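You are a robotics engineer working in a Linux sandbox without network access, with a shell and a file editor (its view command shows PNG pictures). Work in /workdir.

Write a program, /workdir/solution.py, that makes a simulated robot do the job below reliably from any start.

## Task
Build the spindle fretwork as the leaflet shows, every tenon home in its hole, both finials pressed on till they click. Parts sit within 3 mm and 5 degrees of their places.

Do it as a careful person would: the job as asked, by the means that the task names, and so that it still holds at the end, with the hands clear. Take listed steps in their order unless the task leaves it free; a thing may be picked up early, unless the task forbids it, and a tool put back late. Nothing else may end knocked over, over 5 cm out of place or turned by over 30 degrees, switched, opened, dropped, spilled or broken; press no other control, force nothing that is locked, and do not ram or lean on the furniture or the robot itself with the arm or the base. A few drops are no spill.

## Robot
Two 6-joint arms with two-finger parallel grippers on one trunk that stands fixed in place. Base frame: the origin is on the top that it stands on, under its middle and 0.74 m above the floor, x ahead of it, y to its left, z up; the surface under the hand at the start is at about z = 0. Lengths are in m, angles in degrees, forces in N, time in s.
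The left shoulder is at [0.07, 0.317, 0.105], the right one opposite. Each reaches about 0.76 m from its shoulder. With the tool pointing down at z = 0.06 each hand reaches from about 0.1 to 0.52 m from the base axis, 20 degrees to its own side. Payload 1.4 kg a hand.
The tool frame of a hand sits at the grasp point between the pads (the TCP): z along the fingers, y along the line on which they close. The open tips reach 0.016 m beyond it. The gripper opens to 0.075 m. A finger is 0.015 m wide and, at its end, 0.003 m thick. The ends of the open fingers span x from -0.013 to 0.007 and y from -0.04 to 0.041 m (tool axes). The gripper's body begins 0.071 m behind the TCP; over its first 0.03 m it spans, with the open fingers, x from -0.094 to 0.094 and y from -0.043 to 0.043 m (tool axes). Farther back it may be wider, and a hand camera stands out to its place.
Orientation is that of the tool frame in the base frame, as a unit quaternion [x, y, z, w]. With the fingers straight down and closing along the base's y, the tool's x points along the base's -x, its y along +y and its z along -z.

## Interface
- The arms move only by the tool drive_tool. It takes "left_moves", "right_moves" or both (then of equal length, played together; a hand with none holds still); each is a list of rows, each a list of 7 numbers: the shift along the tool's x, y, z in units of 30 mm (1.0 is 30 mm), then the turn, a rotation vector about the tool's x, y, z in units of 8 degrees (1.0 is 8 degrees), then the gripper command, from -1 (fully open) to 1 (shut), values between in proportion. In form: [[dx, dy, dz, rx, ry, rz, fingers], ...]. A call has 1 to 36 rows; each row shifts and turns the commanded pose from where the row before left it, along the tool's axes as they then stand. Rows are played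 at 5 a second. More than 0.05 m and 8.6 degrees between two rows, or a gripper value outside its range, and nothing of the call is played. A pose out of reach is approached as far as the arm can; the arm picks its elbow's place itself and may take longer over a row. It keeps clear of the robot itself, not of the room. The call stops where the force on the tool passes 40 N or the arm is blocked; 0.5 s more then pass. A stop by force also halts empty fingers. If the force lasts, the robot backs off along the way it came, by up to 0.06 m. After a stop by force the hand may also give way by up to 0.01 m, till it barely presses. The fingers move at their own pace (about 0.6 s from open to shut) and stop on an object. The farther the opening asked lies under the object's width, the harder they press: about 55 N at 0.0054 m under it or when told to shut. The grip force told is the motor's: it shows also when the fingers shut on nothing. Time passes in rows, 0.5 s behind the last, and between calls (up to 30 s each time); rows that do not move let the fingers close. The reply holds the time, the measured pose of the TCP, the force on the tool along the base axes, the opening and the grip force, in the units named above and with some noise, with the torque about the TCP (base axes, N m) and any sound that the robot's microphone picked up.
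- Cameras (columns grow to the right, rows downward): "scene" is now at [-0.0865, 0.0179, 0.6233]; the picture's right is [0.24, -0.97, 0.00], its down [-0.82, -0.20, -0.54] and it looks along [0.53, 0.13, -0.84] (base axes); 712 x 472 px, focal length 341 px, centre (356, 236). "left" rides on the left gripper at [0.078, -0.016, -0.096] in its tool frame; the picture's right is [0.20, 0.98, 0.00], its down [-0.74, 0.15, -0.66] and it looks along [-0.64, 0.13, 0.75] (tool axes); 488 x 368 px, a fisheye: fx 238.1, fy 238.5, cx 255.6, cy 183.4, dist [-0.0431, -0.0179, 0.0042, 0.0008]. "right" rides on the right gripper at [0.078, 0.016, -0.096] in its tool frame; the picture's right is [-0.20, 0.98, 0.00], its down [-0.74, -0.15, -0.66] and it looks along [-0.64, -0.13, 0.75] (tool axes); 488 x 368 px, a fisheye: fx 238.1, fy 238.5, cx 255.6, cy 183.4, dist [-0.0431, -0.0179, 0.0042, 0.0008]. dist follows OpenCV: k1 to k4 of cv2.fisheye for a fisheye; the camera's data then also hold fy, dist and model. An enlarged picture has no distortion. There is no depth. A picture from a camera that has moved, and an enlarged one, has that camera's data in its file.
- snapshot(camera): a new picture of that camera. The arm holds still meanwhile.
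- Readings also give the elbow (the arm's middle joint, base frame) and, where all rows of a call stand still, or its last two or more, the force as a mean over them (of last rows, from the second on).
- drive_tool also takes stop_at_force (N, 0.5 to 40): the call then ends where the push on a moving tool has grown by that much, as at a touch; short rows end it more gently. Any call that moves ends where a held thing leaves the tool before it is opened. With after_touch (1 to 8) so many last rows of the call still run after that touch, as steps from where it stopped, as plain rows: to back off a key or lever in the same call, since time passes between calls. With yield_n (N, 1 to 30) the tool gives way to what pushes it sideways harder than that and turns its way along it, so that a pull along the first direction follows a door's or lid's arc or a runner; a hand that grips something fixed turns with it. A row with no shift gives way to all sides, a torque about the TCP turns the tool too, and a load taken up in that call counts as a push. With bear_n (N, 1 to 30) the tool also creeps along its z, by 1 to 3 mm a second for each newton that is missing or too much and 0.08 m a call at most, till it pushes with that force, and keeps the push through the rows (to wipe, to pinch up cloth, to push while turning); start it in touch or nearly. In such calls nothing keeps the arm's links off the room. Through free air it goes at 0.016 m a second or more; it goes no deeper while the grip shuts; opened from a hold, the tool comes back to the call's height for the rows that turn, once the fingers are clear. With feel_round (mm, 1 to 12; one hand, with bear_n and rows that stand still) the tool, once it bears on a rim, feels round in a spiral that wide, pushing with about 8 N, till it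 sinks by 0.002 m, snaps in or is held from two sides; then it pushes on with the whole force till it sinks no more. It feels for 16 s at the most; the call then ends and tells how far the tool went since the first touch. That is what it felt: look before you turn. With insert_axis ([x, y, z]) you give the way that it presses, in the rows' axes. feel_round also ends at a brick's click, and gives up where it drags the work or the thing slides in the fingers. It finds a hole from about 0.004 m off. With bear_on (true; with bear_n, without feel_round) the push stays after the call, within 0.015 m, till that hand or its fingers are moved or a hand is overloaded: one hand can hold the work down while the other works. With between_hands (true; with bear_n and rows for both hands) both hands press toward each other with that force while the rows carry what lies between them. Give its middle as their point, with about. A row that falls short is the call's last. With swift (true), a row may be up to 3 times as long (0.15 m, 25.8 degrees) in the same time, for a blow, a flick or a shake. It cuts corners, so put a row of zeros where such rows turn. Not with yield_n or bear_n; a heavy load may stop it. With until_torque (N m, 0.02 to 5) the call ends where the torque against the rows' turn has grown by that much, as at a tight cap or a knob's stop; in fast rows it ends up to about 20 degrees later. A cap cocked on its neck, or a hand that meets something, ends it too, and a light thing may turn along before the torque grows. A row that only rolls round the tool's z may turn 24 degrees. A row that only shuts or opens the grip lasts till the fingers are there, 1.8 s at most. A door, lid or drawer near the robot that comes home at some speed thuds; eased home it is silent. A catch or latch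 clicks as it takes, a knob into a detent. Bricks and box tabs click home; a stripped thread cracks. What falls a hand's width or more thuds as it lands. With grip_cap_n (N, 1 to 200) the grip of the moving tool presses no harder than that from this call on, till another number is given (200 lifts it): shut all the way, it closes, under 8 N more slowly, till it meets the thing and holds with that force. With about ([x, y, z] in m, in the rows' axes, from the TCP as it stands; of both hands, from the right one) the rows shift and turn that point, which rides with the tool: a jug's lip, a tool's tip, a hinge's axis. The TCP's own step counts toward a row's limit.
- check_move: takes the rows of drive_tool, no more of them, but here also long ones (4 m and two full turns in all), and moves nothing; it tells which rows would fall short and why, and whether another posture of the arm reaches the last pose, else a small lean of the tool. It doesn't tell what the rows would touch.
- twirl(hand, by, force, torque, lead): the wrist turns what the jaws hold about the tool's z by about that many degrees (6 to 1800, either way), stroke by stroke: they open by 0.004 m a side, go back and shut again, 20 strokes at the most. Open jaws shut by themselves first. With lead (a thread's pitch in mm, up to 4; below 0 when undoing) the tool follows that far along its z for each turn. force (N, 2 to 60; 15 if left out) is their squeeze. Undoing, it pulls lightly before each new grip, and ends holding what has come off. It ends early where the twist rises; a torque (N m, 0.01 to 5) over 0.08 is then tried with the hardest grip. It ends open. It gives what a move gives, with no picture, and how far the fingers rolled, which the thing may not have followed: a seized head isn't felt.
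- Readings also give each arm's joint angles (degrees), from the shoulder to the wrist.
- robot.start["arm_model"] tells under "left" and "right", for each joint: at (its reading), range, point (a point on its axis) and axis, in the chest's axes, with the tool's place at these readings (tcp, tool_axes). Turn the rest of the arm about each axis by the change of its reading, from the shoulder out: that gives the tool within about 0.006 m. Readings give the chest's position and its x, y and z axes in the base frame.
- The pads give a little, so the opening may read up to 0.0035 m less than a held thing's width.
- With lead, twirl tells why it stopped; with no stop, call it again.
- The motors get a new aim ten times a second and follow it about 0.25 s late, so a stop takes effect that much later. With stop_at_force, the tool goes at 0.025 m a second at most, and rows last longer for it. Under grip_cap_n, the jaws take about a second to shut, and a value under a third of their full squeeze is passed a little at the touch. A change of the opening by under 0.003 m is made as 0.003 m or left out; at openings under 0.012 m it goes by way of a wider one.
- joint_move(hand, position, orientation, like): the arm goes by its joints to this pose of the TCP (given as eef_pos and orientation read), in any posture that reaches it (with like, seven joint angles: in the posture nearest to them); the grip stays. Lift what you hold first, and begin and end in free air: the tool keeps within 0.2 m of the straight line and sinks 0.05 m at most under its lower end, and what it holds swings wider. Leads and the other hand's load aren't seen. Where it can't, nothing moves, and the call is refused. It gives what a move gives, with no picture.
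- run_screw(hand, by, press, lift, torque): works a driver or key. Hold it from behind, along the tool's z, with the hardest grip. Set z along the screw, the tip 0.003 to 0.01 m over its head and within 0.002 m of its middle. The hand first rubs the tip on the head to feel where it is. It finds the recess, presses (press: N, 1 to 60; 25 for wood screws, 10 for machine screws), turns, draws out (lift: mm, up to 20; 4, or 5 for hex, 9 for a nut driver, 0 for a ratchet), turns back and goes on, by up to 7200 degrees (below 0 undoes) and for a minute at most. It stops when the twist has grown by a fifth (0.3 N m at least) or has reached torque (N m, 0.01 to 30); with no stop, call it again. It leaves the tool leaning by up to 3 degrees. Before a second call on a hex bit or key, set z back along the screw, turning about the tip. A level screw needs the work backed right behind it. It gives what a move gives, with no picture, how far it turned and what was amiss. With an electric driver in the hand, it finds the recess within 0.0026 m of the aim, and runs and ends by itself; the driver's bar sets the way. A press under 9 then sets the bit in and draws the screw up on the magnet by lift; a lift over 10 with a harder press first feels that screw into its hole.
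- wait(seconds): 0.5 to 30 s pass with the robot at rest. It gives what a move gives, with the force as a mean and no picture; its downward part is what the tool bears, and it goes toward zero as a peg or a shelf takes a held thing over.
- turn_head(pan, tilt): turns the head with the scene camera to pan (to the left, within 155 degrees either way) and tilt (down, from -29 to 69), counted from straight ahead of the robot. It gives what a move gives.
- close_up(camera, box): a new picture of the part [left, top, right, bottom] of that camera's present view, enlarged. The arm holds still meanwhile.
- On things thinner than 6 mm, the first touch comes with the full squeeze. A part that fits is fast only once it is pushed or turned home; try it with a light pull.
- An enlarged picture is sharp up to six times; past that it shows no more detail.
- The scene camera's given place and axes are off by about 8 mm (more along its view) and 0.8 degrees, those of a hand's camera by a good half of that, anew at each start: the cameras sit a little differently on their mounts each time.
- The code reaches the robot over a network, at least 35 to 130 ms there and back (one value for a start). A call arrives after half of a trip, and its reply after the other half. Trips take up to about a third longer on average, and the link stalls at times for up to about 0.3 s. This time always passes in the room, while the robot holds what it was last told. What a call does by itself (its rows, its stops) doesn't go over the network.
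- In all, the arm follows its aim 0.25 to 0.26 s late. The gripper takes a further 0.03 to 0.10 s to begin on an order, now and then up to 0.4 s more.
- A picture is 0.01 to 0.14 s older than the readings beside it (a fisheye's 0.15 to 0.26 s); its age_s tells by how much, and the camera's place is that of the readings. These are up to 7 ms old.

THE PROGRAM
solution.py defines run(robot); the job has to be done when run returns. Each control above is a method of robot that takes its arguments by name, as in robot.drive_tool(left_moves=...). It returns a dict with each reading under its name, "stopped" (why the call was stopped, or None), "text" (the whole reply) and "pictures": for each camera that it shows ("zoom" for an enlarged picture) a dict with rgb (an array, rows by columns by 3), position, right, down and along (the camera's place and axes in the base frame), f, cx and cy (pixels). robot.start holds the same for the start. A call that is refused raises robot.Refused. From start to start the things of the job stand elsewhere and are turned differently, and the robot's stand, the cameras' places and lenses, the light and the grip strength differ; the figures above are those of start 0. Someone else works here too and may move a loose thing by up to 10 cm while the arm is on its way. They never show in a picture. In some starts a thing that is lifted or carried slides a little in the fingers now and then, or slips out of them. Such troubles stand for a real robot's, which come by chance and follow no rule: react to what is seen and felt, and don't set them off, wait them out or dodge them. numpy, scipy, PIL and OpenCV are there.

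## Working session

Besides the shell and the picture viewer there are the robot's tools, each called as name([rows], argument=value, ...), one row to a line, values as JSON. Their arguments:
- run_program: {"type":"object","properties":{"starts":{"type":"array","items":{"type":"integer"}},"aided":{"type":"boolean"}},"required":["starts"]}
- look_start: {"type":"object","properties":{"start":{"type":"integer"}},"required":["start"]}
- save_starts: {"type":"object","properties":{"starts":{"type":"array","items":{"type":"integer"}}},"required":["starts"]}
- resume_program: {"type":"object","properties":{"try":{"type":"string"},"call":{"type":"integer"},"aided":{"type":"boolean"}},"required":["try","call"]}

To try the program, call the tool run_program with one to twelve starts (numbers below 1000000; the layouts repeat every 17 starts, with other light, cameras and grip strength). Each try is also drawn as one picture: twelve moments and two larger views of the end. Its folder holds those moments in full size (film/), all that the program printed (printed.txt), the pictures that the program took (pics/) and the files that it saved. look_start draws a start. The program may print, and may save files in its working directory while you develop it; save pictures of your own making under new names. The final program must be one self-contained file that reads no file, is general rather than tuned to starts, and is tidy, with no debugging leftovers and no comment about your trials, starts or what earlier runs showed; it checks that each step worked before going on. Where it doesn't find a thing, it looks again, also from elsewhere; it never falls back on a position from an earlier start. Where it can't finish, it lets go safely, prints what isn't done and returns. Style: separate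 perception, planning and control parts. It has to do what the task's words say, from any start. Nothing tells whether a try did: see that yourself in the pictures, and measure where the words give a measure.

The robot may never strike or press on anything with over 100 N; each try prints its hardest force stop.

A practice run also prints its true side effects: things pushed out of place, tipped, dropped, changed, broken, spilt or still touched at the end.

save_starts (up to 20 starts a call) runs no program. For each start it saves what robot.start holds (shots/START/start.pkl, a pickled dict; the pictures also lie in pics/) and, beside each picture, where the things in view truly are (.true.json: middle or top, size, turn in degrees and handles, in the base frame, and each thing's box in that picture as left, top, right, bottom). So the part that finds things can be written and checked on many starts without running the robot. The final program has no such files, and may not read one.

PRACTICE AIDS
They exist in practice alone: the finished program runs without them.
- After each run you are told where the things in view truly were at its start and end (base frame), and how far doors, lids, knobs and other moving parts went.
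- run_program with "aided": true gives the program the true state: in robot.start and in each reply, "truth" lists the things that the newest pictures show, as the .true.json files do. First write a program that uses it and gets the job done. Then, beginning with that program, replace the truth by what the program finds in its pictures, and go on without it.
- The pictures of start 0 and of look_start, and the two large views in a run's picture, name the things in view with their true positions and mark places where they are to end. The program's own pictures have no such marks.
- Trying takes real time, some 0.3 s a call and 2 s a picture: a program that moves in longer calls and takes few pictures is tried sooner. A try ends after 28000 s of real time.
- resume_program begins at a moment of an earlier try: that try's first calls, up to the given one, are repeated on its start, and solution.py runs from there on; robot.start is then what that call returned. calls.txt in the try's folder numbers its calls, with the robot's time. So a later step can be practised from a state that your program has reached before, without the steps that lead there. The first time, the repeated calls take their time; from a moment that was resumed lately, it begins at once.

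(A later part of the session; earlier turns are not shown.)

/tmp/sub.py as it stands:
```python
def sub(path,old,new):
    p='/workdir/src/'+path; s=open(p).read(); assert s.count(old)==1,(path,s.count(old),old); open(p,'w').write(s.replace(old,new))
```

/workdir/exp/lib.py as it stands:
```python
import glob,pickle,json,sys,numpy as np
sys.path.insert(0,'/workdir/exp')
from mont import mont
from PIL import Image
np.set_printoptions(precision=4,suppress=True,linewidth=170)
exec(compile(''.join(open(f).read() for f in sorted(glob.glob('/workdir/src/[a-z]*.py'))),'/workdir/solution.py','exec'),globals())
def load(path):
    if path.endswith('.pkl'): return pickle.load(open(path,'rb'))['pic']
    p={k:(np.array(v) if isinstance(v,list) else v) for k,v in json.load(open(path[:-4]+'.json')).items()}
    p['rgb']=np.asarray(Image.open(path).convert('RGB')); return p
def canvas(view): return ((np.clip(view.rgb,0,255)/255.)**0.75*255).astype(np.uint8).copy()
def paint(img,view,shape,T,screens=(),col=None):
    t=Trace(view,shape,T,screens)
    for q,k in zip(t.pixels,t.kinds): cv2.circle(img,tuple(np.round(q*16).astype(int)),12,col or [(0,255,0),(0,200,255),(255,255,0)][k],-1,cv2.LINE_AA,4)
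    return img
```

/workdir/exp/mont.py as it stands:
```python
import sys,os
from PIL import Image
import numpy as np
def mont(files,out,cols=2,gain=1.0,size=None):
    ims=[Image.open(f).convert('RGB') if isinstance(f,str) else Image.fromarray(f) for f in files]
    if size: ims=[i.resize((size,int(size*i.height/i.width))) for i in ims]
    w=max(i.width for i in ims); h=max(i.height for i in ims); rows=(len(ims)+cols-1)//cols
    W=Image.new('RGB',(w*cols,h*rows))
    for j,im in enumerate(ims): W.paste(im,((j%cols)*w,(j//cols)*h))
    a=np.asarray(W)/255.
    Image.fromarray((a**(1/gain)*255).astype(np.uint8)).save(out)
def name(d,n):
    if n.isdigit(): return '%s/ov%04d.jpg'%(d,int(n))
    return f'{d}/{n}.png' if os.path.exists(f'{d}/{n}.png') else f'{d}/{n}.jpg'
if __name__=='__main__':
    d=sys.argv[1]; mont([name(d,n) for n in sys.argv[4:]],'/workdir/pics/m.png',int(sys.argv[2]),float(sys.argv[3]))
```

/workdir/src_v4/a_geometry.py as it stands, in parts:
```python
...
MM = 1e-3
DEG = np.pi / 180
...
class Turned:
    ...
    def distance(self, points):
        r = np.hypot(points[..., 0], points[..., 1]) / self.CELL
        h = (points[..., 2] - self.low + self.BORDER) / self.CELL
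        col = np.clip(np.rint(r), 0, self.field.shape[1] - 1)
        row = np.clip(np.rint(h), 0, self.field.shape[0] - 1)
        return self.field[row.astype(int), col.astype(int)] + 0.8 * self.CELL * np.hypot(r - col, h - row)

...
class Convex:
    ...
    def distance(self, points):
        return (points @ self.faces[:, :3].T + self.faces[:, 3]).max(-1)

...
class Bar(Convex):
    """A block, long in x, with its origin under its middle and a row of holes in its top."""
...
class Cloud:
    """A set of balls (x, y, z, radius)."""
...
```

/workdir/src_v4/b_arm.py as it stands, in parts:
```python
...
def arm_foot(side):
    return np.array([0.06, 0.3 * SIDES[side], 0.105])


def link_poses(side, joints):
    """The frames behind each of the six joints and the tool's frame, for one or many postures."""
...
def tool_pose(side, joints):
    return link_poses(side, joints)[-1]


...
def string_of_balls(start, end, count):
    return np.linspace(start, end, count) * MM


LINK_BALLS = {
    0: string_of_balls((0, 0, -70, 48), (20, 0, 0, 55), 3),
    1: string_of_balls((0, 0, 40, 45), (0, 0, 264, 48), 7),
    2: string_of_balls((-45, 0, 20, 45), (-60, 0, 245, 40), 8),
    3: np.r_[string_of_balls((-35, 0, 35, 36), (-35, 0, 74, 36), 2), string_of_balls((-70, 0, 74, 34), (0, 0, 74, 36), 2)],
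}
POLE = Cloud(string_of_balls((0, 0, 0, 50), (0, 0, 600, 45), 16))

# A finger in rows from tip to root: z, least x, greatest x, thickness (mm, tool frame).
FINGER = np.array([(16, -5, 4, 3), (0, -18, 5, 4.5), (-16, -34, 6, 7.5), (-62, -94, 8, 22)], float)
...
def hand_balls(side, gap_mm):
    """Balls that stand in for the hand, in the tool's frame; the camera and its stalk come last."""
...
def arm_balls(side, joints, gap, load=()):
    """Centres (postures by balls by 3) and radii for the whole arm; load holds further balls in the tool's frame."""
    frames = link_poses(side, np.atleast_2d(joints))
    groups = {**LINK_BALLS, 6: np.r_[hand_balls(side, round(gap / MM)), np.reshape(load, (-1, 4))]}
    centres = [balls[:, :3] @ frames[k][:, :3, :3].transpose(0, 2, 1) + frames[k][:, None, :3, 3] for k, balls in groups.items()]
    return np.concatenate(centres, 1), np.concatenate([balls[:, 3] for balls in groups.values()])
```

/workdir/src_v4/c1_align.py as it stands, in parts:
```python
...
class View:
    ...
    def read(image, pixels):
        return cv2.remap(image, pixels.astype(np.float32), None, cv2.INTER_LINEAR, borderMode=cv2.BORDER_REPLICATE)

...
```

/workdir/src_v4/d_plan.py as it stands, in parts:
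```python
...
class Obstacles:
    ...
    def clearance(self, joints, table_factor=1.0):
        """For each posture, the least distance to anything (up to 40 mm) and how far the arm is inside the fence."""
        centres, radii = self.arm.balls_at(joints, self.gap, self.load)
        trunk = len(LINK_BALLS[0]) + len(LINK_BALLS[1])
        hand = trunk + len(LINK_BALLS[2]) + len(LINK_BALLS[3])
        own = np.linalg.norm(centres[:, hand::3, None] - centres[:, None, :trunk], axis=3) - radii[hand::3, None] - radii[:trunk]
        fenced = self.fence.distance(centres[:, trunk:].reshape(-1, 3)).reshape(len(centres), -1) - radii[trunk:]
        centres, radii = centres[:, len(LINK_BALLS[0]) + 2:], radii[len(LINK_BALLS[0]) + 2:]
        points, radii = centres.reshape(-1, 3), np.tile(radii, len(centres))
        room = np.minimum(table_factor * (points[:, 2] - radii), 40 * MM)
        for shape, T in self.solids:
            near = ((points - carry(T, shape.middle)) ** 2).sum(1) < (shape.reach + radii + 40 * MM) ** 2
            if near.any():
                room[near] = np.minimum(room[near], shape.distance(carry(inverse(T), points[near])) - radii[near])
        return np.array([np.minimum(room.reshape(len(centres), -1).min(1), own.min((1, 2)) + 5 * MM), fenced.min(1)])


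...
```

```bash
cd /workdir; export OMP_NUM_THREADS=1; cat > /tmp/p4.py <<'E'
import sys; sys.path.insert(0,'/workdir/exp')
from lib import *
np.set_printoptions(precision=0,suppress=True,linewidth=200)
J,y=pickle.load(open('/tmp/Jy.pkl','rb'))
F=link_poses('left',J)
cands=[]
for x in (-70,-44,-20,0,20,44,70):
  for z in (0,-20,-40,-60,-86,-110,-140,-166):
    cands.append((6,(x,0,z)))
cands+=[(6,(78,-16,-96))]+[(3,(0,0,0)),(3,(0,0,74)),(2,(-30,0,120)),(2,(-50,0,200)),(2,(0,0,0))]
pts=np.array([F[k][:,:3,:3]@(np.array(p)*MM)+F[k][:,:3,3] for k,p in cands])/MM  # c,n,3
def seg(p,a,b):
    a,b=np.array(a,float),np.array(b,float); t=np.clip((p-a)@(b-a)/((b-a)@(b-a)+1e-9),0,1); return np.linalg.norm(p-a-t[...,None]*(b-a),axis=-1)
bodies={}
for x in (-40,0,30,60):
  for top in (30,60,105,150):
    bodies['other',x,top]=((x,-300,0),(x,-300,top)); bodies['own',x,top]=((x,300,0),(x,300,top))
for x in (-90,-60,-30,0):
  for top in (50,105,200,600): bodies['pole',x,top]=((x,0,0),(x,0,top))
  for z in (0,30,60,105): bodies['cross',x,z]=((x,-300,z),(x,300,z))
left=y.copy()
D={n:seg(pts,*ab) for n,ab in bodies.items()}
for it in range(12):
    best=[]
    for n,d in D.items():
        thr=d[:,~y].min(1); cov=((d<thr[:,None])&left).sum(1)
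        for c in np.argsort(-cov)[:2]: best.append((cov[c],n,cands[c],round(thr[c]),c))
    best.sort(key=lambda b:-b[0])
    print([b[:4] for b in best[:4]])
    _,n,_,_,c=best[0]; left&=~(D[n][c]<D[n][c][~y].min())
    print(' left',left.sum())
E
python3 /tmp/p4.py
```

```text
[(np.int64(33), ('other', 0, 30), (6, (-20, 0, -20)), 156), (np.int64(31), ('other', 0, 30), (6, (-20, 0, -40)), 168), (np.int64(28), ('other', 30, 30), (6, (-20, 0, 0)), 125), (np.int64(27), ('other', -40, 30), (6, (-20, 0, -40)), 190)]
 left 56
[(np.int64(15), ('own', 0, 30), (6, (-20, 0, -20)), 159), (np.int64(14), ('own', 0, 30), (6, (-20, 0, -40)), 164), (np.int64(12), ('own', 0, 60), (6, (-20, 0, -60)), 160), (np.int64(11), ('own', 30, 30), (6, (-44, 0, -20)), 143)]
 left 41
[(np.int64(10), ('pole', 0, 50), (6, (-20, 0, -40)), 94), (np.int64(7), ('pole', 0, 50), (6, (-20, 0, -60)), 102), (np.int64(6), ('own', 0, 30), (6, (44, 0, -110)), 164), (np.int64(6), ('own', 30, 30), (6, (70, 0, -110)), 139)]
 left 31
[(np.int64(6), ('own', 0, 30), (6, (44, 0, -110)), 164), (np.int64(6), ('own', 30, 30), (6, (70, 0, -110)), 139), (np.int64(5), ('own', 0, 30), (6, (70, 0, -110)), 144), (np.int64(5), ('own', 0, 60), (6, (70, 0, -110)), 125)]
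 left 25
[(np.int64(4), ('other', -40, 30), (6, (0, 0, -166)), 228), (np.int64(4), ('other', -40, 60), (6, (0, 0, -166)), 215), (np.int64(4), ('other', 0, 30), (6, (0, 0, -166)), 207), (np.int64(4), ('other', 0, 30), (6, (-20, 0, -166)), 223)]
 left 21
[(np.int64(2), ('own', 30, 60), (6, (-44, 0, -40)), 142), (np.int64(2), ('own', 30, 105), (6, (-44, 0, -86)), 141), (np.int64(2), ('own', 30, 105), (6, (-44, 0, -60)), 140), (np.int64(2), ('pole', -90, 50), (6, (-70, 0, -140)), 160)]
 left 19
[(np.int64(2), ('pole', -90, 50), (6, (-70, 0, -140)), 160), (np.int64(2), ('pole', -90, 50), (6, (-70, 0, -166)), 177), (np.int64(2), ('pole', -90, 105), (6, (-70, 0, -166)), 152), (np.int64(2), ('pole', -90, 105), (6, (-70, 0, -140)), 144)]
 left 17
[(np.int64(1), ('other', -40, 30), (6, (-70, 0, -140)), 210), (np.int64(1), ('other', -40, 30), (6, (-44, 0, -110)), 213), (np.int64(1), ('other', -40, 60), (6, (-70, 0, -166)), 206), (np.int64(1), ('other', -40, 60), (6, (-44, 0, -110)), 199)]
 left 16
[(np.int64(1), ('other', -40, 30), (6, (44, 0, 0)), 137), (np.int64(1), ('other', -40, 30), (6, (20, 0, 0)), 145), (np.int64(1), ('other', 0, 30), (6, (0, 0, 0)), 133), (np.int64(1), ('own', 30, 30), (6, (70, 0, 0)), 66)]
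 left 15
[(np.int64(1), ('own', 30, 30), (6, (70, 0, 0)), 66), (np.int64(1), ('own', 30, 30), (6, (78, -16, -96)), 131), (np.int64(1), ('own', 30, 150), (6, (78, -16, -96)), 74), (np.int64(1), ('own', 60, 30), (6, (78, -16, -96)), 114)]
 left 14
[(np.int64(1), ('own', 30, 30), (6, (78, -16, -96)), 131), (np.int64(1), ('own', 30, 150), (6, (78, -16, -96)), 74), (np.int64(1), ('own', 60, 30), (6, (78, -16, -96)), 114), (np.int64(1), ('own', 60, 30), (6, (70, 0, -110)), 125)]
 left 13
[(np.int64(1), ('own', 30, 150), (6, (78, -16, -96)), 74), (np.int64(1), ('own', 60, 105), (6, (-70, 0, -140)), 121), (np.int64(1), ('own', 60, 150), (6, (78, -16, -96)), 63), (np.int64(1), ('pole', -30, 50), (2, (-50, 0, 200)), 212)]
 left 12
```

```bash
cd /workdir; ls runs/026_start30/ runs/026_start30/film; python3 -c "
from PIL import Image
im=Image.open('start0/pics/000_scene.png'); print(im.size)"
```

```text
runs/026_start30/:
calls.txt
film
film.png
log.txt
ov0005.jpg
ov0006.jpg
ov0007.jpg
ov0008.jpg
ov0009.jpg
ov0010.jpg
ov0011.jpg
ov0012.jpg
ov0013.jpg
ov0014.jpg
ov0015.jpg
ov0016.jpg
ov0017.jpg
ov0019.jpg
ov0021.jpg
ov0023.jpg
ov0025.jpg
ov0027.jpg
ov0029.jpg
ov0031.jpg
ov0033.jpg
ov0036.jpg
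ov0038.jpg
ov0042.jpg
ov0044.jpg
ov0049.jpg
ov0066.jpg
ov0068.jpg
ov0070.jpg
ov0075.jpg
ov0077.jpg
ov0082.jpg
ov0084.jpg
ov0100.jpg
ov0103.jpg
ov0105.jpg
ov0109.jpg
ov0111.jpg
ov0113.jpg
ov0132.jpg
ov0134.jpg
ov0136.jpg
ov0140.jpg
ov0142.jpg
ov0147.jpg
ov0152.jpg
ov0171.jpg
ov0174.jpg
ov0176.jpg
ov0181.jpg
ov0183.jpg
ov0188.jpg
ov0205.jpg
ov0207.jpg
ov0209.jpg
ov0216.jpg
ov0218.jpg
ov0223.jpg
ov0240.jpg
ov0242.jpg
ov0244.jpg
ov0250.jpg
ov0252.jpg
ov0253.jpg
ov0256.jpg
ov0257.jpg
ov0258.jpg
ov0259.jpg
ov0260.jpg
ov0261.jpg
ov0262.jpg
ov0263.jpg
ov0264.jpg
ov0266.jpg
ov0268.jpg
ov0273.jpg
ov0287.jpg
ov0289.jpg
ov0313.jpg
ov0314.jpg
ov0316.jpg
ov0317.jpg
ov0320.jpg
ov0321.jpg
ov0322.jpg
ov0323.jpg
ov0324.jpg
ov0325.jpg
ov0326.jpg
ov0327.jpg
ov0328.jpg
ov0329.jpg
ov0332.jpg
ov0334.jpg
ov0336.jpg
ov0338.jpg
ov0339.jpg
ov0341.jpg
ov0343.jpg
ov0344.jpg
ov0346.jpg
ov0349.jpg
ov0350.jpg
ov0351.jpg
ov0353.jpg
ov0354.jpg
ov0355.jpg
ov0357.jpg
ov0358.jpg
ov0360.jpg
ov0361.jpg
ov0363.jpg
ov0365.jpg
ov0367.jpg
ov0371.jpg
ov0373.jpg
ov0375.jpg
ov0377.jpg
ov0379.jpg
ov0381.jpg
ov0383.jpg
ov0386.jpg
ov0387.jpg
ov0391.jpg
ov0393.jpg
ov0397.jpg
ov0399.jpg
ov0400.jpg
ov0401.jpg
ov0402.jpg
ov0403.jpg
ov0404.jpg
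ov0405.jpg
ov0406.jpg
ov0407.jpg
ov0408.jpg
ov0412.jpg
ov0414.jpg
ov0419.jpg
ov0421.jpg
ov0423.jpg
ov0453.jpg
ov0456.jpg
ov0487.jpg
ov0490.jpg
ov0492.jpg
ov0496.jpg
ov0498.jpg
ov0501.jpg
ov0520.jpg
ov0526.jpg
ov0528.jpg
ov0538.jpg
ov0539.jpg
ov0540.jpg
ov0541.jpg
ov0542.jpg
ov0543.jpg
ov0544.jpg
ov0545.jpg
ov0549.jpg
ov0565.jpg
ov0570.jpg
ov0572.jpg
ov0581.jpg
ov0582.jpg
ov0583.jpg
ov0584.jpg
ov0585.jpg
ov0586.jpg
ov0587.jpg
ov0588.jpg
ov0591.jpg
ov0593.jpg
pics
printed.txt
rec.pkl
solution.py

runs/026_start30/film:
00_0s.png
01_39s.png
02_84s.png
03_144s.png
04_202s.png
05_277s.png
06_381s.png
07_524s.png
08_690s.png
09_855s.png
10_1001s.png
11_1112s.png
(712, 472)
```

View /workdir/start0/pics/000_scene.png

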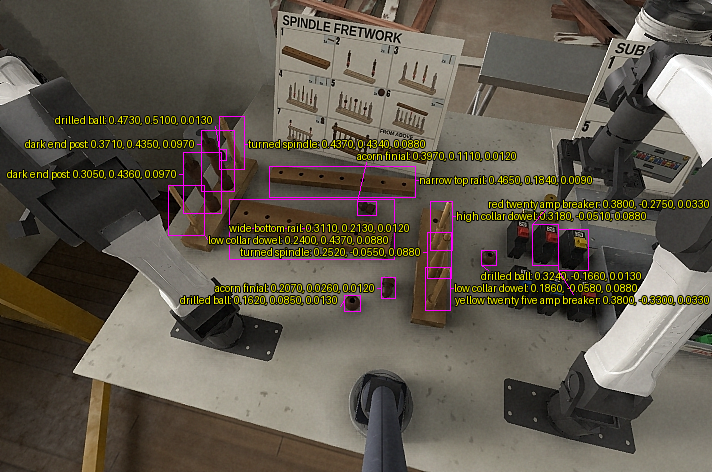

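```bash
cd /workdir; export OMP_NUM_THREADS=1; cat > /tmp/p5.py <<'E'
import sys; sys.path.insert(0,'/workdir/exp')
from lib import *
from scipy.optimize import minimize,differential_evolution
np.set_printoptions(precision=0,suppress=True,linewidth=200)
J,y=pickle.load(open('/tmp/Jy.pkl','rb'))
c,r=arm_balls('left',J,.045); c=c/MM; r=r/MM
nl=sum(len(b) for b in LINK_BALLS.values()); print(nl,len(r))
T=tool_pose('left',J)
def box(p,cen,half):
    b=np.abs(p-cen)-half; return np.linalg.norm(np.maximum(b,0),axis=-1)+np.minimum(b.max(-1),0)
hc,hr=c[:,18:],r[18:]
q=hc.copy(); q[...,1]=np.abs(q[...,1])
def f_foot(p): return (box(q,np.array([p[0],300,0]),np.array(p[1:4]))-hr).min(1)-p[4]
def f_pole(p):
    a=np.hypot(hc[...,0]-p[0],hc[...,1])
    b=np.stack([a-p[1],hc[...,2]-p[2]],-1); d=np.linalg.norm(np.maximum(b,0),axis=-1)+np.minimum(b.max(-1),0)
    return (np.minimum(d,a-p[3])-hr).min(1)
def loss(p):
    d=np.minimum(f_foot(p[:5]),f_pole(p[5:9])); s=np.where(y,d,-d)/3
    return np.minimum(np.logaddexp(0,s),4).sum()
res=differential_evolution(loss,[(0,90),(0,100),(0,140),(0,120),(0,90),(-30,30),(20,100),(0,150),(10,70)],seed=0,maxiter=40,popsize=8,polish=False)
p=res.x; print(p,res.fun); d=np.minimum(f_foot(p[:5]),f_pole(p[5:9]))
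print([ '%d:%d/%d'%(a,(y&m).sum(),m.sum()) for a in range(-30,60,5) for m in [(d>=a)&(d<a+5)]])
for i in np.nonzero(y&(d>3))[0]: print(T[i,:3,3]/MM,'z',T[i,:3,2]*100,'x',T[i,:3,0]*100,J[i]/DEG,round(d[i]))
E
time python3 /tmp/p5.py
```

```text
22 146
[ 66.  22.  93.  39.  18. -10.  60.  50.  11.] 58.23310338792761
['-30:8/8', '-25:3/3', '-20:10/10', '-15:12/12', '-10:10/11', '-5:23/31', '0:6/15', '5:2/25', '10:1/40', '15:1/46', '20:1/37', '25:1/59', '30:0/67', '35:1/95', '40:0/93', '45:0/102', '50:0/95', '55:0/102']
[ 201. -232.   19.] z [ 12. -75. -64.] x [96. -8. 28.] [-79.  33. 112. -15.   1. 112.] 5
[78. 25. 50.] z [-16.  25. -96.] x [-14.  95.  27.] [-82.  27.  93.  75.   7.  -0.] 4
[80. 85. 36.] z [ 45. -49. -75.] x [85. 50. 19.] [-121.  -15.  151.   30.  -39.   38.] 16
[135. 223.  40.] z [  4. -12. -99.] x [-100.   -5.   -4.] [-26. -35. 148.  62.   5. -29.] 22
[172. 279. 107.] z [ 19. -62. -76.] x [ 18. -74.  65.] [ 58. -19. 142.  86.  29. -39.] 39
[114. 161.  29.] z [-11. -29. -95.] x [ 24.  92. -31.] [-65. -31. 148.  50.  13.  39.] 10
[ 94. 163.  78.] z [ 16.  -4. -99.] x [  4. 100.  -3.] [-88. -22. 133.  67.  -9.   4.] 26
[ 83. 154.  29.] z [-13. -11. -99.] x [ 76.  63. -17.] [-86. -26. 145.  54.   8.  54.] 8
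[ 32. 155.  33.] z [   2.   -6. -100.] x [-99.  12.  -2.] [-85. -29. 147.  59.  -1. -78.] 6
real	1m41.951s
user	1m21.771s
sys	0m19.595s
```

```bash
cd /workdir; export OMP_NUM_THREADS=1; cat > /tmp/p6.py <<'E'
import sys; sys.path.insert(0,'/workdir/exp')
from lib import *
np.set_printoptions(precision=0,suppress=True,linewidth=200)
J,y=pickle.load(open('/tmp/Jy.pkl','rb'))
c,r=arm_balls('left',J,.045); c=c/MM; r=r/MM
T=tool_pose('left',J)
def box(p,cen,half):
    b=np.abs(p-cen)-half; return np.linalg.norm(np.maximum(b,0),axis=-1)+np.minimum(b.max(-1),0)
hc,hr=c[:,18:],r[18:]
q=hc.copy(); q[...,1]=np.abs(q[...,1])
own=np.linalg.norm(c[:,22:,None]-c[:,None,:10],axis=3)-r[22:,None]-r[:10]
pole=np.array([(POLE.distance(x*MM)/MM-r).min() for x in c])
best=[]
for hx in (30,36,42):
 for hy in (94,100,106):
  for top in (30,40,50,60,67):
    d=(box(q,np.array([60,300,0]),np.array([hx,hy,top]))-hr).min(1)
    m=(own.min((1,2))>15)&(pole>25)
    for mg in range(0,20,2): best.append((np.minimum(np.logaddexp(0,np.where(y,d-mg,mg-d)[m]/2),4).sum(),hx,hy,top,mg))
best.sort(); print(best[:8]); _,hx,hy,top,mg=best[0]
d=(box(q,np.array([60,300,0]),np.array([hx,hy,top]))-hr).min(1)-mg
o=own.min((1,2))
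for n,f,m0 in (('plate',d,(o>15)&(pole>25)),('own',o,(d>5)&(pole>25)),('pole',pole,(d>5)&(o>15))):
  print(n,[ '%d:%d/%d'%(a,(y&m).sum(),m.sum()) for a in range(-15,40,5) for m in [m0&(f>=a)&(f<a+5)]])
for i in np.nonzero(y&(d>2))[0]: print(T[i,:3,3]/MM,'z',T[i,:3,2]*100,'x',T[i,:3,0]*100,J[i]/DEG,'plate %.0f own %.0f pole %.0f'%(d[i],o[i],pole[i]),np.unravel_index(own[i].argmin(),own[i].shape))
E
time python3 /tmp/p6.py; grep -n "short by\|meet the robot" runs/02[56]_start*/log.txt | cut -c1-260 | head -40
```

```text
[(np.float64(6.304175025386959), 36, 100, 60, 4), (np.float64(6.528841385390253), 36, 100, 60, 2), (np.float64(6.599030643563227), 42, 100, 60, 2), (np.float64(6.7096337362758085), 36, 106, 60, 0), (np.float64(6.744411639718983), 42, 100, 60, 0), (np.float64(6.879274611089994), 42, 94, 50, 6), (np.float64(6.9015588580398015), 42, 106, 60, 0), (np.float64(6.943514663765958), 36, 94, 50, 8)]
plate ['-15:3/3', '-10:4/4', '-5:2/3', '0:0/7', '5:1/7', '10:0/9', '15:0/10', '20:0/10', '25:0/16', '30:0/20', '35:0/14']
own ['-15:0/0', '-10:3/5', '-5:0/9', '0:0/7', '5:0/10', '10:0/10', '15:1/18', '20:0/17', '25:0/19', '30:0/8', '35:0/11']
pole ['-15:0/0', '-10:11/74', '-5:4/83', '0:2/95', '5:0/78', '10:0/92', '15:0/104', '20:1/73', '25:0/77', '30:0/79', '35:1/71']
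[45. 66. 23.] z [-44.  -3. -90.] x [-52.  82.  24.] [-73.  11. 124.  52.  26. -17.] plate 87 own 81 pole 1 (np.int64(123), np.int64(4))
[67. 45. 53.] z [-20. -38. -90.] x [-34.  89. -30.] [-77. -10. 132.  39.  16.  -7.] plate 57 own 52 pole 2 (np.int64(123), np.int64(2))
[ 40. -71.  11.] z [-30. -27. -91.] x [ 14.  94. -32.] [-86.  22. 106.  37.  19.  12.] plate 55 own 164 pole -9 (np.int64(123), np.int64(4))
[  35. -172.   59.] z [-36. -53. -77.] x [  3.  82. -57.] [-85.  27.  92.  28.  24.   6.] plate 4 own 227 pole -6 (np.int64(123), np.int64(6))
[78. 25. 50.] z [-16.  25. -96.] x [-14.  95.  27.] [-82.  27.  93.  75.   7.  -0.] plate 105 own 82 pole -8 (np.int64(123), np.int64(6))
[80. 85. 36.] z [ 45. -49. -75.] x [85. 50. 19.] [-121.  -15.  151.   30.  -39.   38.] plate 35 own 34 pole -8 (np.int64(123), np.int64(2))
[51. 22. 43.] z [-15. -57. -81.] x [-99.   7.  14.] [-72. -19. 151.  16.  19. -76.] plate 86 own 109 pole -3 (np.int64(113), np.int64(2))
[82. 22. 15.] z [   1.   -1. -100.] x [-58.  82.  -2.] [-82.  14. 114.  51.  -1. -27.] plate 107 own 127 pole -8 (np.int64(123), np.int64(2))
[31. 83. 41.] z [ 72. -24. -65.] x [66. 54. 53.] [-131.   19.  125.   61.  -44.   11.] plate 73 own 41 pole -10 (np.int64(123), np.int64(4))
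[64. 32. 49.] z [-23. -51. -83.] x [-58.  75. -30.] [-73. -13. 139.  27.  22. -21.] plate 57 own 68 pole -7 (np.int64(123), np.int64(2))
[39. 73. 54.] z [ 33. -62. -71.] x [-35.  62. -71.] [-112.  -32.  151.   29.  -33.  -42.] plate 45 own 67 pole -8 (np.int64(123), np.int64(2))
[ 59. -13.  58.] z [-12. -19. -98.] x [-68.  73.  -6.] [-81.   9. 110.  50.   8. -34.] plate 123 own 154 pole -8 (np.int64(123), np.int64(4))
[ 64. -18.  19.] z [-32. -12. -94.] x [-69. -66.  31.] [ -72.   10.  125.   45.   20. -115.] plate 112 own 148 pole -9 (np.int64(96), np.int64(2))
[75. 11. 10.] z [-27.  -7. -96.] x [-28.  96.   1.] [-77.  18. 112.  49.  16.  -4.] plate 94 own 106 pole -3 (np.int64(123), np.int64(4))
[123. 140.  37.] z [-29. -56. -78.] x [-12. -78.  61.] [-16. -22. 159.  53.  38. -90.] plate 3 own -0 pole 116 (np.int64(96), np.int64(1))
[ 53. 163.  16.] z [ 63.  18. -76.] x [-19.  98.   8.] [-116.   12.  131.   67.  -29.  -43.] plate 24 own 35 pole -6 (np.int64(123), np.int64(2))
[64. 48. 34.] z [-34.  26. -91.] x [-38.  84.  38.] [-77.  26. 102.  72.  16. -11.] plate 107 own 86 pole -2 (np.int64(123), np.int64(6))
[135. 223.  40.] z [  4. -12. -99.] x [-100.   -5.   -4.] [-26. -35. 148.  62.   5. -29.] plate 26 own -7 pole 154 (np.int64(111), np.int64(2))
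[ 129. -293.   59.] z [ -5. -58. -81.] x [-37.  77. -52.] [-80.  60.  35.  50.   9. -14.] plate 3 own 197 pole 20 (np.int64(123), np.int64(9))
[ 38. 160.  54.] z [ 51.  41. -75.] x [55. 52. 65.] [-119.   19.  120.   80.  -14.   13.] plate 9 own 15 pole -1 (np.int64(123), np.int64(5))
[172. 279. 107.] z [ 19. -62. -76.] x [ 18. -74.  65.] [ 58. -19. 142.  86.  29. -39.] plate 31 own -7 pole 151 (np.int64(85), np.int64(2))
[114. 161.  29.] z [-11. -29. -95.] x [ 24.  92. -31.] [-65. -31. 148.  50.  13.  39.] plate 10 own -10 pole 73 (np.int64(123), np.int64(2))
[ 94. 163.  78.] z [ 16.  -4. -99.] x [  4. 100.  -3.] [-88. -22. 133.  67.  -9.   4.] plate 28 own -10 pole 6 (np.int64(123), np.int64(4))
[ 83. 154.  29.] z [-13. -11. -99.] x [ 76.  63. -17.] [-86. -26. 145.  54.   8.  54.] plate 9 own 23 pole 24 (np.int64(107), np.int64(2))
[59. 30. 52.] z [-27. -29. -92.] x [-81.  59.   6.] [-72.  -2. 128.  43.  20. -39.] plate 114 own 124 pole -9 (np.int64(123), np.int64(2))
[ 32. 155.  33.] z [   2.   -6. -100.] x [-99.  12.  -2.] [-85. -29. 147.  59.  -1. -78.] plate 5 own 17 pole 37 (np.int64(111), np.int64(2))
runs/026_start29/log.txt:364:#419 !! ["left hand out of reach, approached as far as the arm can: row 3 (row 3: the arm would meet the robot's body; short by 0.005 m and 0.0 degrees)"]
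runs/026_start29/log.txt:365:#420 !! ["left hand out of reach, approached as far as the arm can: row 1 (row 1: the arm would meet the robot's body; short by 0.004 m and 0.0 degrees)"]
runs/026_start29/log.txt:366:#421 !! ["left hand out of reach, approached as far as the arm can: row 1 (row 1: the arm would meet the robot's body; short by 0.004 m and 0.0 degrees)"]
runs/026_start29/log.txt:367:#422 !! ["left hand out of reach, approached as far as the arm can: row 1 (row 1: the arm would meet the robot's body; short by 0.004 m and 0.0 degrees)"]
runs/026_start30/log.txt:571:#529 !! ["right hand out of reach, approached as far as the arm can: row 1 (row 1: the arm would meet the robot's body; short by 0.005 m and 0.0 degrees)"]
runs/026_start30/log.txt:572:#530 !! ["right hand out of reach, approached as far as the arm can: row 1 (row 1: the arm would meet the robot's body; short by 0.005 m and 0.0 degrees)"]
runs/026_start30/log.txt:573:#531 !! ["right hand out of reach, approached as far as the arm can: row 1 (row 1: the arm would meet the robot's body; short by 0.005 m and 0.0 degrees)"]
runs/026_start30/log.txt:574:#532 !! ["right hand out of reach, approached as far as the arm can: row 1 (row 1: the arm would meet the robot's body; short by 0.005 m and 0.0 degrees)"]
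runs/026_start30/log.txt:628:#571 !! ["right hand out of reach, approached as far as the arm can: row 3 (row 3: the arm would meet the robot's body; short by 0.007 m and 0.0 degrees)"]
runs/026_start30/log.txt:630:#573 !! ["right hand out of reach, approached as far as the arm can: row 1 (row 1: the arm would meet the robot's body; short by 0.006 m and 0.0 degrees)"]
runs/026_start30/log.txt:631:#574 !! ["right hand out of reach, approached as far as the arm can: row 1 (row 1: the arm would meet the robot's body; short by 0.005 m and 0.0 degrees)"]
runs/026_start30/log.txt:632:#575 !! ["right hand out of reach, approached as far as the arm can: row 1 (row 1: the arm would meet the robot's body; short by 0.005 m and 0.0 degrees)"]
runs/026_start30/log.txt:633:#576 !! ["right hand out of reach, approached as far as the arm can: row 1 (row 1: the arm would meet the robot's body; short by 0.004 m and 0.0 degrees)"]
runs/026_start30/log.txt:672:#594 !! ["right hand out of reach, approached as far as the arm can: row 1 (row 1: the arm would meet the robot's body; short by 0.004 m and 0.0 degrees)"]
runs/026_start30/log.txt:673:#595 !! ["right hand out of reach, approached as far as the arm can: row 1 (row 1: the arm would meet the robot's body; short by 0.004 m and 0.0 degrees)"]
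runs/026_start30/log.txt:674:#596 !! ["right hand out of reach, approached as far as the arm can: row 1 (row 1: the arm would meet the robot's body; short by 0.004 m and 0.0 degrees)"]
runs/026_start30/log.txt:675:#597 !! ["right hand out of reach, approached as far as the arm can: row 1 (row 1: the arm would meet the robot's body; short by 0.004 m and 0.0 degrees)"]
real	0m1.392s
user	0m1.198s
sys	0m0.167s
```

```bash
cd /tmp; cat > /tmp/e7.py <<'E'
from sub import sub
sub('b_arm.py','''POLE = Cloud(string_of_balls((0, 0, 0, 50), (0, 0, 600, 45), 16))
''','''POLE = Cloud(string_of_balls((0, 0, 0, 50), (0, 0, 600, 45), 16))
FOOT = Bar((72, 200, 60))
''')
s=open('/workdir/src/b_arm.py').read()
s+='''

def foot_clearance(side, joints, gap):
    """How far the hand stays, by its readings, outside the blocks that the robot keeps free round the arms' feet."""
    balls, tools = hand_balls(side, round(gap / MM)), tool_pose(side, np.atleast_2d(joints))
    centres = balls[:, :3] @ tools[:, :3, :3].transpose(0, 2, 1) + tools[:, None, :3, 3]
    centres[..., 1] = np.abs(centres[..., 1])
    return (FOOT.distance(centres - arm_foot("left") * [1, 1, 0]) - balls[:, 3]).min(1) - 5 * MM
'''
open('/workdir/src/b_arm.py','w').write(s)
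sub('d_plan.py','''        return np.array([np.minimum(room.reshape(len(centres), -1).min(1), own.min((1, 2)) + 5 * MM), fenced.min(1)])
''','''        own = np.minimum(own.min((1, 2)) + 5 * MM, foot_clearance(self.arm.side, joints, self.gap))
        return np.array([np.minimum(room.reshape(len(centres), -1).min(1), own), fenced.min(1)])
''')
E
python3 /tmp/e7.py; cd /workdir; cat exp/watch.py | head -70; sed -n 565,575p runs/026_start30/log.txt | cut -c1-250; sed -n 358,368p runs/026_start29/log.txt | cut -c1-250
```

```text
def wrap(cls,name,before=None,after=None):
    f=getattr(cls,name)
    def g(self,*a,**k):
        if before: before(self,*a,**k)
        try: r=f(self,*a,**k)
        except Trouble as t:
            if not getattr(t,'logged',0): t.logged=1; log('TROUBLE in',name,t)
            raise
        if after: after(r,self,*a,**k)
        return r
    setattr(cls,name,g)
def pl(p): return '%s %s tilt%d w%d merit %.1f at %s'%(p.arm.side,p.part.kind,tilt_of(p.grip),p.grip.width/MM,p.merit,p.part.middle()/MM)
def near_truth(part):
    c=[t for t in Spy.truth if NAMES.get(t['name'])==part.kind]
    if not c: return ''
    t=min(c,key=lambda t:np.linalg.norm(part.middle()-t['centre']))
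    return 'TRUE %s tilt %s'%(np.array(t['centre'])/MM,t.get('tilt'))
wrap(Job,'advance',lambda s,k,h:log('== advance',k,h,'t=%.0f'%Spy.clock))
wrap(Job,'get_ready',lambda s:log('== get_ready'),lambda r,s:log('RESULT',compare(s.world,Spy.truth)))
wrap(Job,'review',lambda s:log('== review'),lambda r,s:log('open',r[:3]))
wrap(Job,'move_aside',lambda s,p,seat,l:log('move_aside',p.kind,'early' if l is not s.world else ''))
wrap(Survey,'learn_arm',lambda s,h:log('learn',h.side),lambda r,s,h:show_cal(s.world,h.side))
wrap(Survey,'search',lambda s,k:log('search',{a:len(s.world.all_of(a)) for a,b in k.items() if len(s.world.all_of(a))<b}))
def _picked(r,s,h,p):
    log('picked gap %.1f'%(h.arm.gap/MM),'off',(carry(p.part.place.value,carry(p.tool,p.grip.contact))-p.grip.contact)/MM,'axis %.1f'%(angle_between(p.part.place.value[:3,2],inverse(p.tool)[:3,2])/DEG))
wrap(Handling,'pick',lambda s,h,p:log('pick',pl(p)),_picked)
class P: seated=None; steps=[]; seat=None
def _put(s,h,seat,p): P.seat=seat; log('put',pl(p),'->',seat.pose()[:3,3]/MM)
wrap(Handling,'put',_put)
wrap(Handling,'press',lambda s,h,seat,p:log('press',pl(p)))
wrap(Handling,'line_up')
def _held(r,s,h,part,base=TABLE):
    seat=P.seat
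    if base is not TABLE: log('  over seat',carry(relative(seat,part),part.ends()).ravel()/MM,'lean %.1f'%(angle_between(seat.pose()[:3,2],part.pose()[:3,2])/DEG),'doubt %.1f'%(np.sqrt(np.trace(s.belief.predict(seat,part)[1][:2,:2]))/MM))
wrap(Handling,'sight_held',None,_held)
wrap(Handling,'judge',None,lambda r,s,v,c,part,seat:log('  judge',c.name,part.kind,r,'h',seat.heights_of(part)/MM,'tip',carry(seat.error_of(part),143*MM*UP)[:2]/MM if part.kind in RODS else '','home',part.home,'clicked' if part.clicked else '',near_truth(part)))
def _push0(s,seated,point,end,firm,most): P.seated,P.point,P.steps=seated,point,[]
wrap(Hand,'push',_push0,lambda r,s,seated,point,end,firm,most:log('  push end %.1f firm %.0f most %.0f -> %.1f |'%(end/MM,firm,most,r/MM),' '.join(P.steps)))
def _re(r,s,a,b):
    m=s.miss(P.seated,P.point)/MM; m=m[m[:,2].argmax()]; P.steps.append('%.1f:%.0fN(%.0f,%.0f;%.0f)'%(m[2],s.force(),m[0],m[1],angle_between(s.arm.pose()[:3,2],P.seated[:3,2])/DEG))
wrap(Hand,'reaim',None,_re)
wrap(Hand,'travel_to')
def main(robot,body):
    robot=Spy(robot); t0=time.process_time(); J=Job(robot)
    try: body(J)
    except Exception:
        import traceback; log(traceback.format_exc()); print(traceback.format_exc()[-600:])
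    _flush(); save_rec(); print('calls %d pics %d clock %.0f cpu %.0f'%(Spy.calls,Spy.pics,Spy.clock,time.process_time()-t0))
#520   judge left ball True h [-0.4] tip  home True  TRUE [311. 115. 109.] tilt 1
#520 == advance ball 6 t=906
#520 move_aside ball 
#522 pick right ball tilt25 w29 merit -2.2 at [123.7 225.2  13. ]
#526    fit r ball q0.82 n210 s6 d4.6/0.5 
#528    fit r ball q0.77 n215 s2 d0.6/0.3 
#529 !! ["right hand out of reach, approached as far as the arm can: row 1 (row 1: the arm would meet the robot's body; short by 0.005 m and 0.0 degrees)"]
#530 !! ["right hand out of reach, approached as far as the arm can: row 1 (row 1: the arm would meet the robot's body; short by 0.005 m and 0.0 degrees)"]
#531 !! ["right hand out of reach, approached as far as the arm can: row 1 (row 1: the arm would meet the robot's body; short by 0.005 m and 0.0 degrees)"]
#532 !! ["right hand out of reach, approached as far as the arm can: row 1 (row 1: the arm would meet the robot's body; short by 0.005 m and 0.0 degrees)"]
#533 TROUBLE in pick the fingers missed the ball
#414    try l ball q0.84 n69 s8 o0.77 [354.5  68.8 109.3]  
#414   judge left ball True h [0.] tip  home True  TRUE [349.  72. 109.] tilt 0
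#414 == advance ball 6 t=719
#414 pick left ball tilt20 w29 merit -2.5 at [114.6 163.4  13. ]
#416    fit l ball q0.90 n208 s4 d2.8/0.6 
#418    fit l ball q0.87 n209 s1 d0.8/0.3 
#419 !! ["left hand out of reach, approached as far as the arm can: row 3 (row 3: the arm would meet the robot's body; short by 0.005 m and 0.0 degrees)"]
#420 !! ["left hand out of reach, approached as far as the arm can: row 1 (row 1: the arm would meet the robot's body; short by 0.004 m and 0.0 degrees)"]
#421 !! ["left hand out of reach, approached as far as the arm can: row 1 (row 1: the arm would meet the robot's body; short by 0.004 m and 0.0 degrees)"]
#422 !! ["left hand out of reach, approached as far as the arm can: row 1 (row 1: the arm would meet the robot's body; short by 0.004 m and 0.0 degrees)"]
#425    fit l ball q0.86 n187 s35 d9.1/1.1 NO
```

```bash
cd /workdir; cat exp/dev.py exp/full.py exp/brief.sh; cat exp/r1.py; cat exp/refit.py
```

```text
# ---- dev wrapper ----
import pickle, time, base64, zlib
np.set_printoptions(precision=1,suppress=True,linewidth=200)
NAMES={'wide bottom rail':'bottom rail','narrow top rail':'top rail','drilled offcut':'rack','dark end post':'post','turned spindle':'spindle','low collar dowel':'low dowel','high collar dowel':'high dowel','drilled ball':'ball','acorn finial':'finial'}
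LOG=open('log.txt','w')
def log(*a): print('#%d'%Spy.calls,*a,file=LOG,flush=True)
class Spy:
    clock=0; calls=0; truth=[]; pics=0; cur=None; last=None
    def __init__(s,robot): s._r=robot; s.start=robot.start; s.Refused=robot.Refused; Spy.truth=robot.start.get('truth') or []
    def __getattr__(s,n):
        f=getattr(s._r,n)
        def g(**k):
            r=f(**k); Spy.calls+=1
            if r.get('truth'): Spy.truth=r['truth']
            Spy.clock=r.get('clock',Spy.clock)
            extra=[l for l in r['text'].split('\n') if l.strip() and not l.startswith(('left_','right_','chest','stops so far','head','left j','right j','clock'))]
            if n=='drive_tool' and extra: log('!!',extra)
            return r
        return g
def _flush():
    if Spy.cur is not None:
        n,img,txt,_=Spy.cur
        for i,t in enumerate(txt[:14]): cv2.putText(img,t,(3,12+13*i),0,0.42,(255,255,255),1,cv2.LINE_AA)
        cv2.imwrite('ov%04d.jpg'%n,img[...,::-1],[1,88]); Spy.cur=None
_shoot=Eyes.shoot_box
def shoot_box(self,camera,low,high):
    _flush(); v=_shoot(self,camera,low,high); Spy.pics+=1
    Spy.cur=(Spy.calls,((np.clip(v.rgb,0,255)/255.)**0.75*255).astype(np.uint8).copy(),['#%d %s f%d'%(Spy.calls,camera.name,v.focal)],v); return v
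Eyes.shoot_box=shoot_box
def _paint(view,kind,f,screens,t):
    if Spy.cur and Spy.cur[3] is view:
        Spy.cur[2].append(t); tr=Trace(view,SHAPES[kind],f.T,screens)
        for q in tr.pixels: cv2.circle(Spy.cur[1],tuple(np.round(q*16).astype(int)),11,(0,255,0) if f.good else (255,0,0),-1,cv2.LINE_AA,4)
_fit=Eyes.fit
def fit(self,view,camera,thing,leeway=None):
    f=_fit(self,view,camera,thing,leeway)
    if f.in_sight:
        d=pose_log(inverse(relative(camera,thing))@f.T)
        t='%s%s q%.2f n%d s%.0f d%.1f/%.1f'%(thing.kind,'' if leeway is None else '+',f.quality,f.edges,f.surprise,np.linalg.norm(d[:3]+np.cross(d[3:],thing.shape.middle))/MM,np.linalg.norm(d[3:])/DEG)
        log('   fit',camera.name[0],t,'' if f.good else 'NO'); _paint(view,thing.kind,f,self.world.screens(camera,thing),t)
    return f
Eyes.fit=fit
_try=Eyes.try_out
def try_out(self,view,camera,parent,guesses,screens):
    fits=_try(self,view,camera,parent,guesses,screens); k=int(np.argmax([f.merit for f in fits])); f=fits[k]
    by={}
    for g,x in zip(guesses,fits): by[g[0]]=max(by.get(g[0],-9),x.merit)
    t='%s q%.2f n%d s%.0f o%.2f'%(guesses[k][0],f.quality,f.edges,f.surprise,f.open_share)
    log('   try',camera.name[0],t,(camera.pose()@f.T)[:3,3]/MM,' '.join('%s:%.2f'%(a[:4],b) for a,b in by.items()) if len(by)>1 else '','' if f.good else 'NO'); _paint(view,guesses[k][0],f,screens,t)
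    return fits
Eyes.try_out=try_out
def show_truth(*kinds):
    log('truth',[(NAMES[t['name']],t['centre'],t['tilt'],t['yaw']) for t in Spy.truth if NAMES.get(t['name']) in kinds])
def show_cal(w,side):
    a=w.arms[side]; c=w.cameras[side]; sd=np.sqrt(np.diag(w.belief.cov))
    log('cal',side,'off',a.offsets.value/DEG,sd[a.offsets.rows]/DEG,'mount',pose_log(inverse(c.told)@c.mount.value)/np.repeat([MM,DEG],3),sd[c.mount.rows][:3]/MM)
def tilt_of(g): return round((180-np.degrees(np.arctan2(g.tool[0,2],g.tool[2,2]))+180)%360-180)
def compare(w,truth):
    out=[]; left=list(w.things)
    for t in {(t['name'],tuple(t['centre'])):t for t in truth if t['name'] in NAMES}.values():
        c=[x for x in left if x.kind==NAMES[t['name']] and np.linalg.norm(x.middle()-t['centre'])<.03]
        if c: x=min(c,key=lambda x:np.linalg.norm(x.middle()-t['centre'])); left.remove(x); out.append('%s %.0f'%(x.kind[:4],np.linalg.norm(x.middle()-t['centre'])/MM))
        else: out.append('MISSING %s %s'%(t['name'],t['centre']))
    return ', '.join(out+['EXTRA %s %s'%(x.kind,x.middle()/MM) for x in left if x.kind!='rack'])
# ---- recorder ----
REC={'fits':[],'joints':[]}
_align=align
def _desc(sh):
    for k,v in SHAPES.items():
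        if v is sh: return k
    return ('cloud',sh.balls.astype(np.float32)) if isinstance(sh,Cloud) else ('hull',sh.corners.astype(np.float32))
def align(view,shape,expected,cov,screens=()):
    f=_align(view,shape,expected,cov,screens)
    if f.in_sight:
        import inspect; who=[fr.function for fr in inspect.stack(0)[1:7]]
        if 'find_loose' not in who or f.merit>.6:
            REC['fits'].append(dict(call=Spy.calls,pic=Spy.pics,kind=_desc(shape),expected=expected,cov=cov,screens=[(_desc(s),T) for s,T in screens if not isinstance(s,Cloud) or len(REC['fits'])<0],T=f.T,q=f.quality,s=f.surprise,who=who,balance=getattr(view,'bal',None)))
    return f
_vi=View.__init__
def _vinit(s,p,b): _vi(s,p,b); s.bal=b
View.__init__=_vinit
_play=Hand.play
def play(s,readings,rest=1,start=None,**o):
    if not hasattr(s,'cmd'): s.cmd=s.arm.reading()
    if len(readings): s.cmd=s.cmd@inverse(s.arm.reading() if start is None else start)@readings[-1]
    _play(s,readings,rest,start,**o)
    import inspect
    REC['joints'].append((Spy.calls,s.side,joints_for(s.side,s.cmd),s.arm.joints,s.force(),len(readings),rest,[fr.function for fr in inspect.stack(0)[1:4]],joints_for(s.side,readings[-1]) if len(readings) else None))
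Hand.play=play
def save_rec(): pickle.dump(REC,open('rec.pkl','wb'))
MOST_SETBACKS=6
def run(robot): main(robot,Job.do)
#!/bin/sh
# brief.sh RUNDIR : one line per action
grep -v "   fit\|   try\|over seat\|picked gap\|== advance\|stops so far: [0-9]*, the hardest at [0-9]* N'\]$" /workdir/runs/$1/log.txt | grep -v "push end .* firm inf" | awk '/push end/{ n=NF; m=0; for(i=12;i<=NF;i++){split($i,a,":"); f=a[2]+0; if(f>m)m=f}; print $1,"  push",$4,"->",$10,"steps",NF-11,"max",m; next} {print}' | cut -c1-${2:-150}
from refit import *
import collections
A=load_src('/workdir/'+sys.argv[1]); B=load_src(); np=A['np']; rng=np.random.default_rng(0)
rows=collections.defaultdict(list); null=collections.defaultdict(list)
for d in sys.argv[2:]:
    run=Run(d); sel=[r for r in run.rec['fits'] if r['kind'] in ('ball','finial') and 'try_out' not in r['who'] or rng.random()<.06]
    out={}
    shifts=[]
    for r in sel:
        a=rng.uniform(0,2*np.pi); shifts.append(A['shifted'](r['expected'],np.array([np.cos(a),np.sin(a),0])*rng.uniform(.012,.03)))
    for n,g in (('A',A),('B',B)):
        out[n]=[(refit(g,run,r),refit(g,run,r,e)) for r,e in zip(sel,shifts)]
    for r,(a,a0),(b,b0) in zip(sel,out['A'],out['B']):
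        S=A['SHAPES'][r['kind']]; m=lambda f:A['carry'](f.T,S.middle)
        dd=np.linalg.norm(m(a)-m(b))*1000
        rows[r['kind']].append((a.quality,b.quality,dd if a.good and b.good else 0,a.good,b.good))
        if a.good!=b.good or dd>1 and a.good: print(d,r['call'],r['kind'],r['who'][2],'%.2f -> %.2f d %.1f'%(a.quality,b.quality,dd))
        ref=a if a.quality>b.quality else b
        null[r['kind']].append([f.good and np.linalg.norm((m(f)-m(ref))[:2])>.004 for f in (a0,b0)])
for k,v in rows.items():
    v=np.array(v,float); print(k,len(v),'q',v[:,0].mean().round(3),v[:,1].mean().round(3),'d90',np.percentile(v[:,2],90).round(2),'good',v[:,3].sum(),v[:,4].sum(),'false',np.sum(null[k],0))
import os,sys,glob,json,pickle
os.environ['OMP_NUM_THREADS']='1'
from PIL import Image
def load_src(d='/workdir/src'):
    g={}; exec(''.join(open(f).read() for f in sorted(glob.glob(d+'/[a-z]*.py'))),g); return g
class Run:
    def __init__(s,d):
        s.d='/workdir/runs/'+d; s.rec=pickle.load(open(s.d+'/rec.pkl','rb'))
        s.z=sorted(glob.glob(s.d+'/pics/*_zoom.png'),key=lambda f:int(os.path.basename(f).split('_')[0])); s.c=None
    def view(s,g,r):
        if s.c is None or s.c[0]!=(id(g),r['pic']):
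            f=s.z[r['pic']-1]; p=json.load(open(f[:-3]+'json')); p['rgb']=g['np'].asarray(Image.open(f).convert('RGB')); s.c=((id(g),r['pic']),g['View'](p,r['balance']))
        return s.c[1]
def shape(g,k):
    if isinstance(k,str): return g['SHAPES'][k]
    return g['Cloud'](k[1]) if k[0]=='cloud' else g['Convex'](k[1].astype(float))
def refit(g,run,r,expected=None,cov=None):
    return g['align'](run.view(g,r),shape(g,r['kind']),r['expected'] if expected is None else expected,r['cov'] if cov is None else cov,[(shape(g,k),T) for k,T in r['screens']])
```

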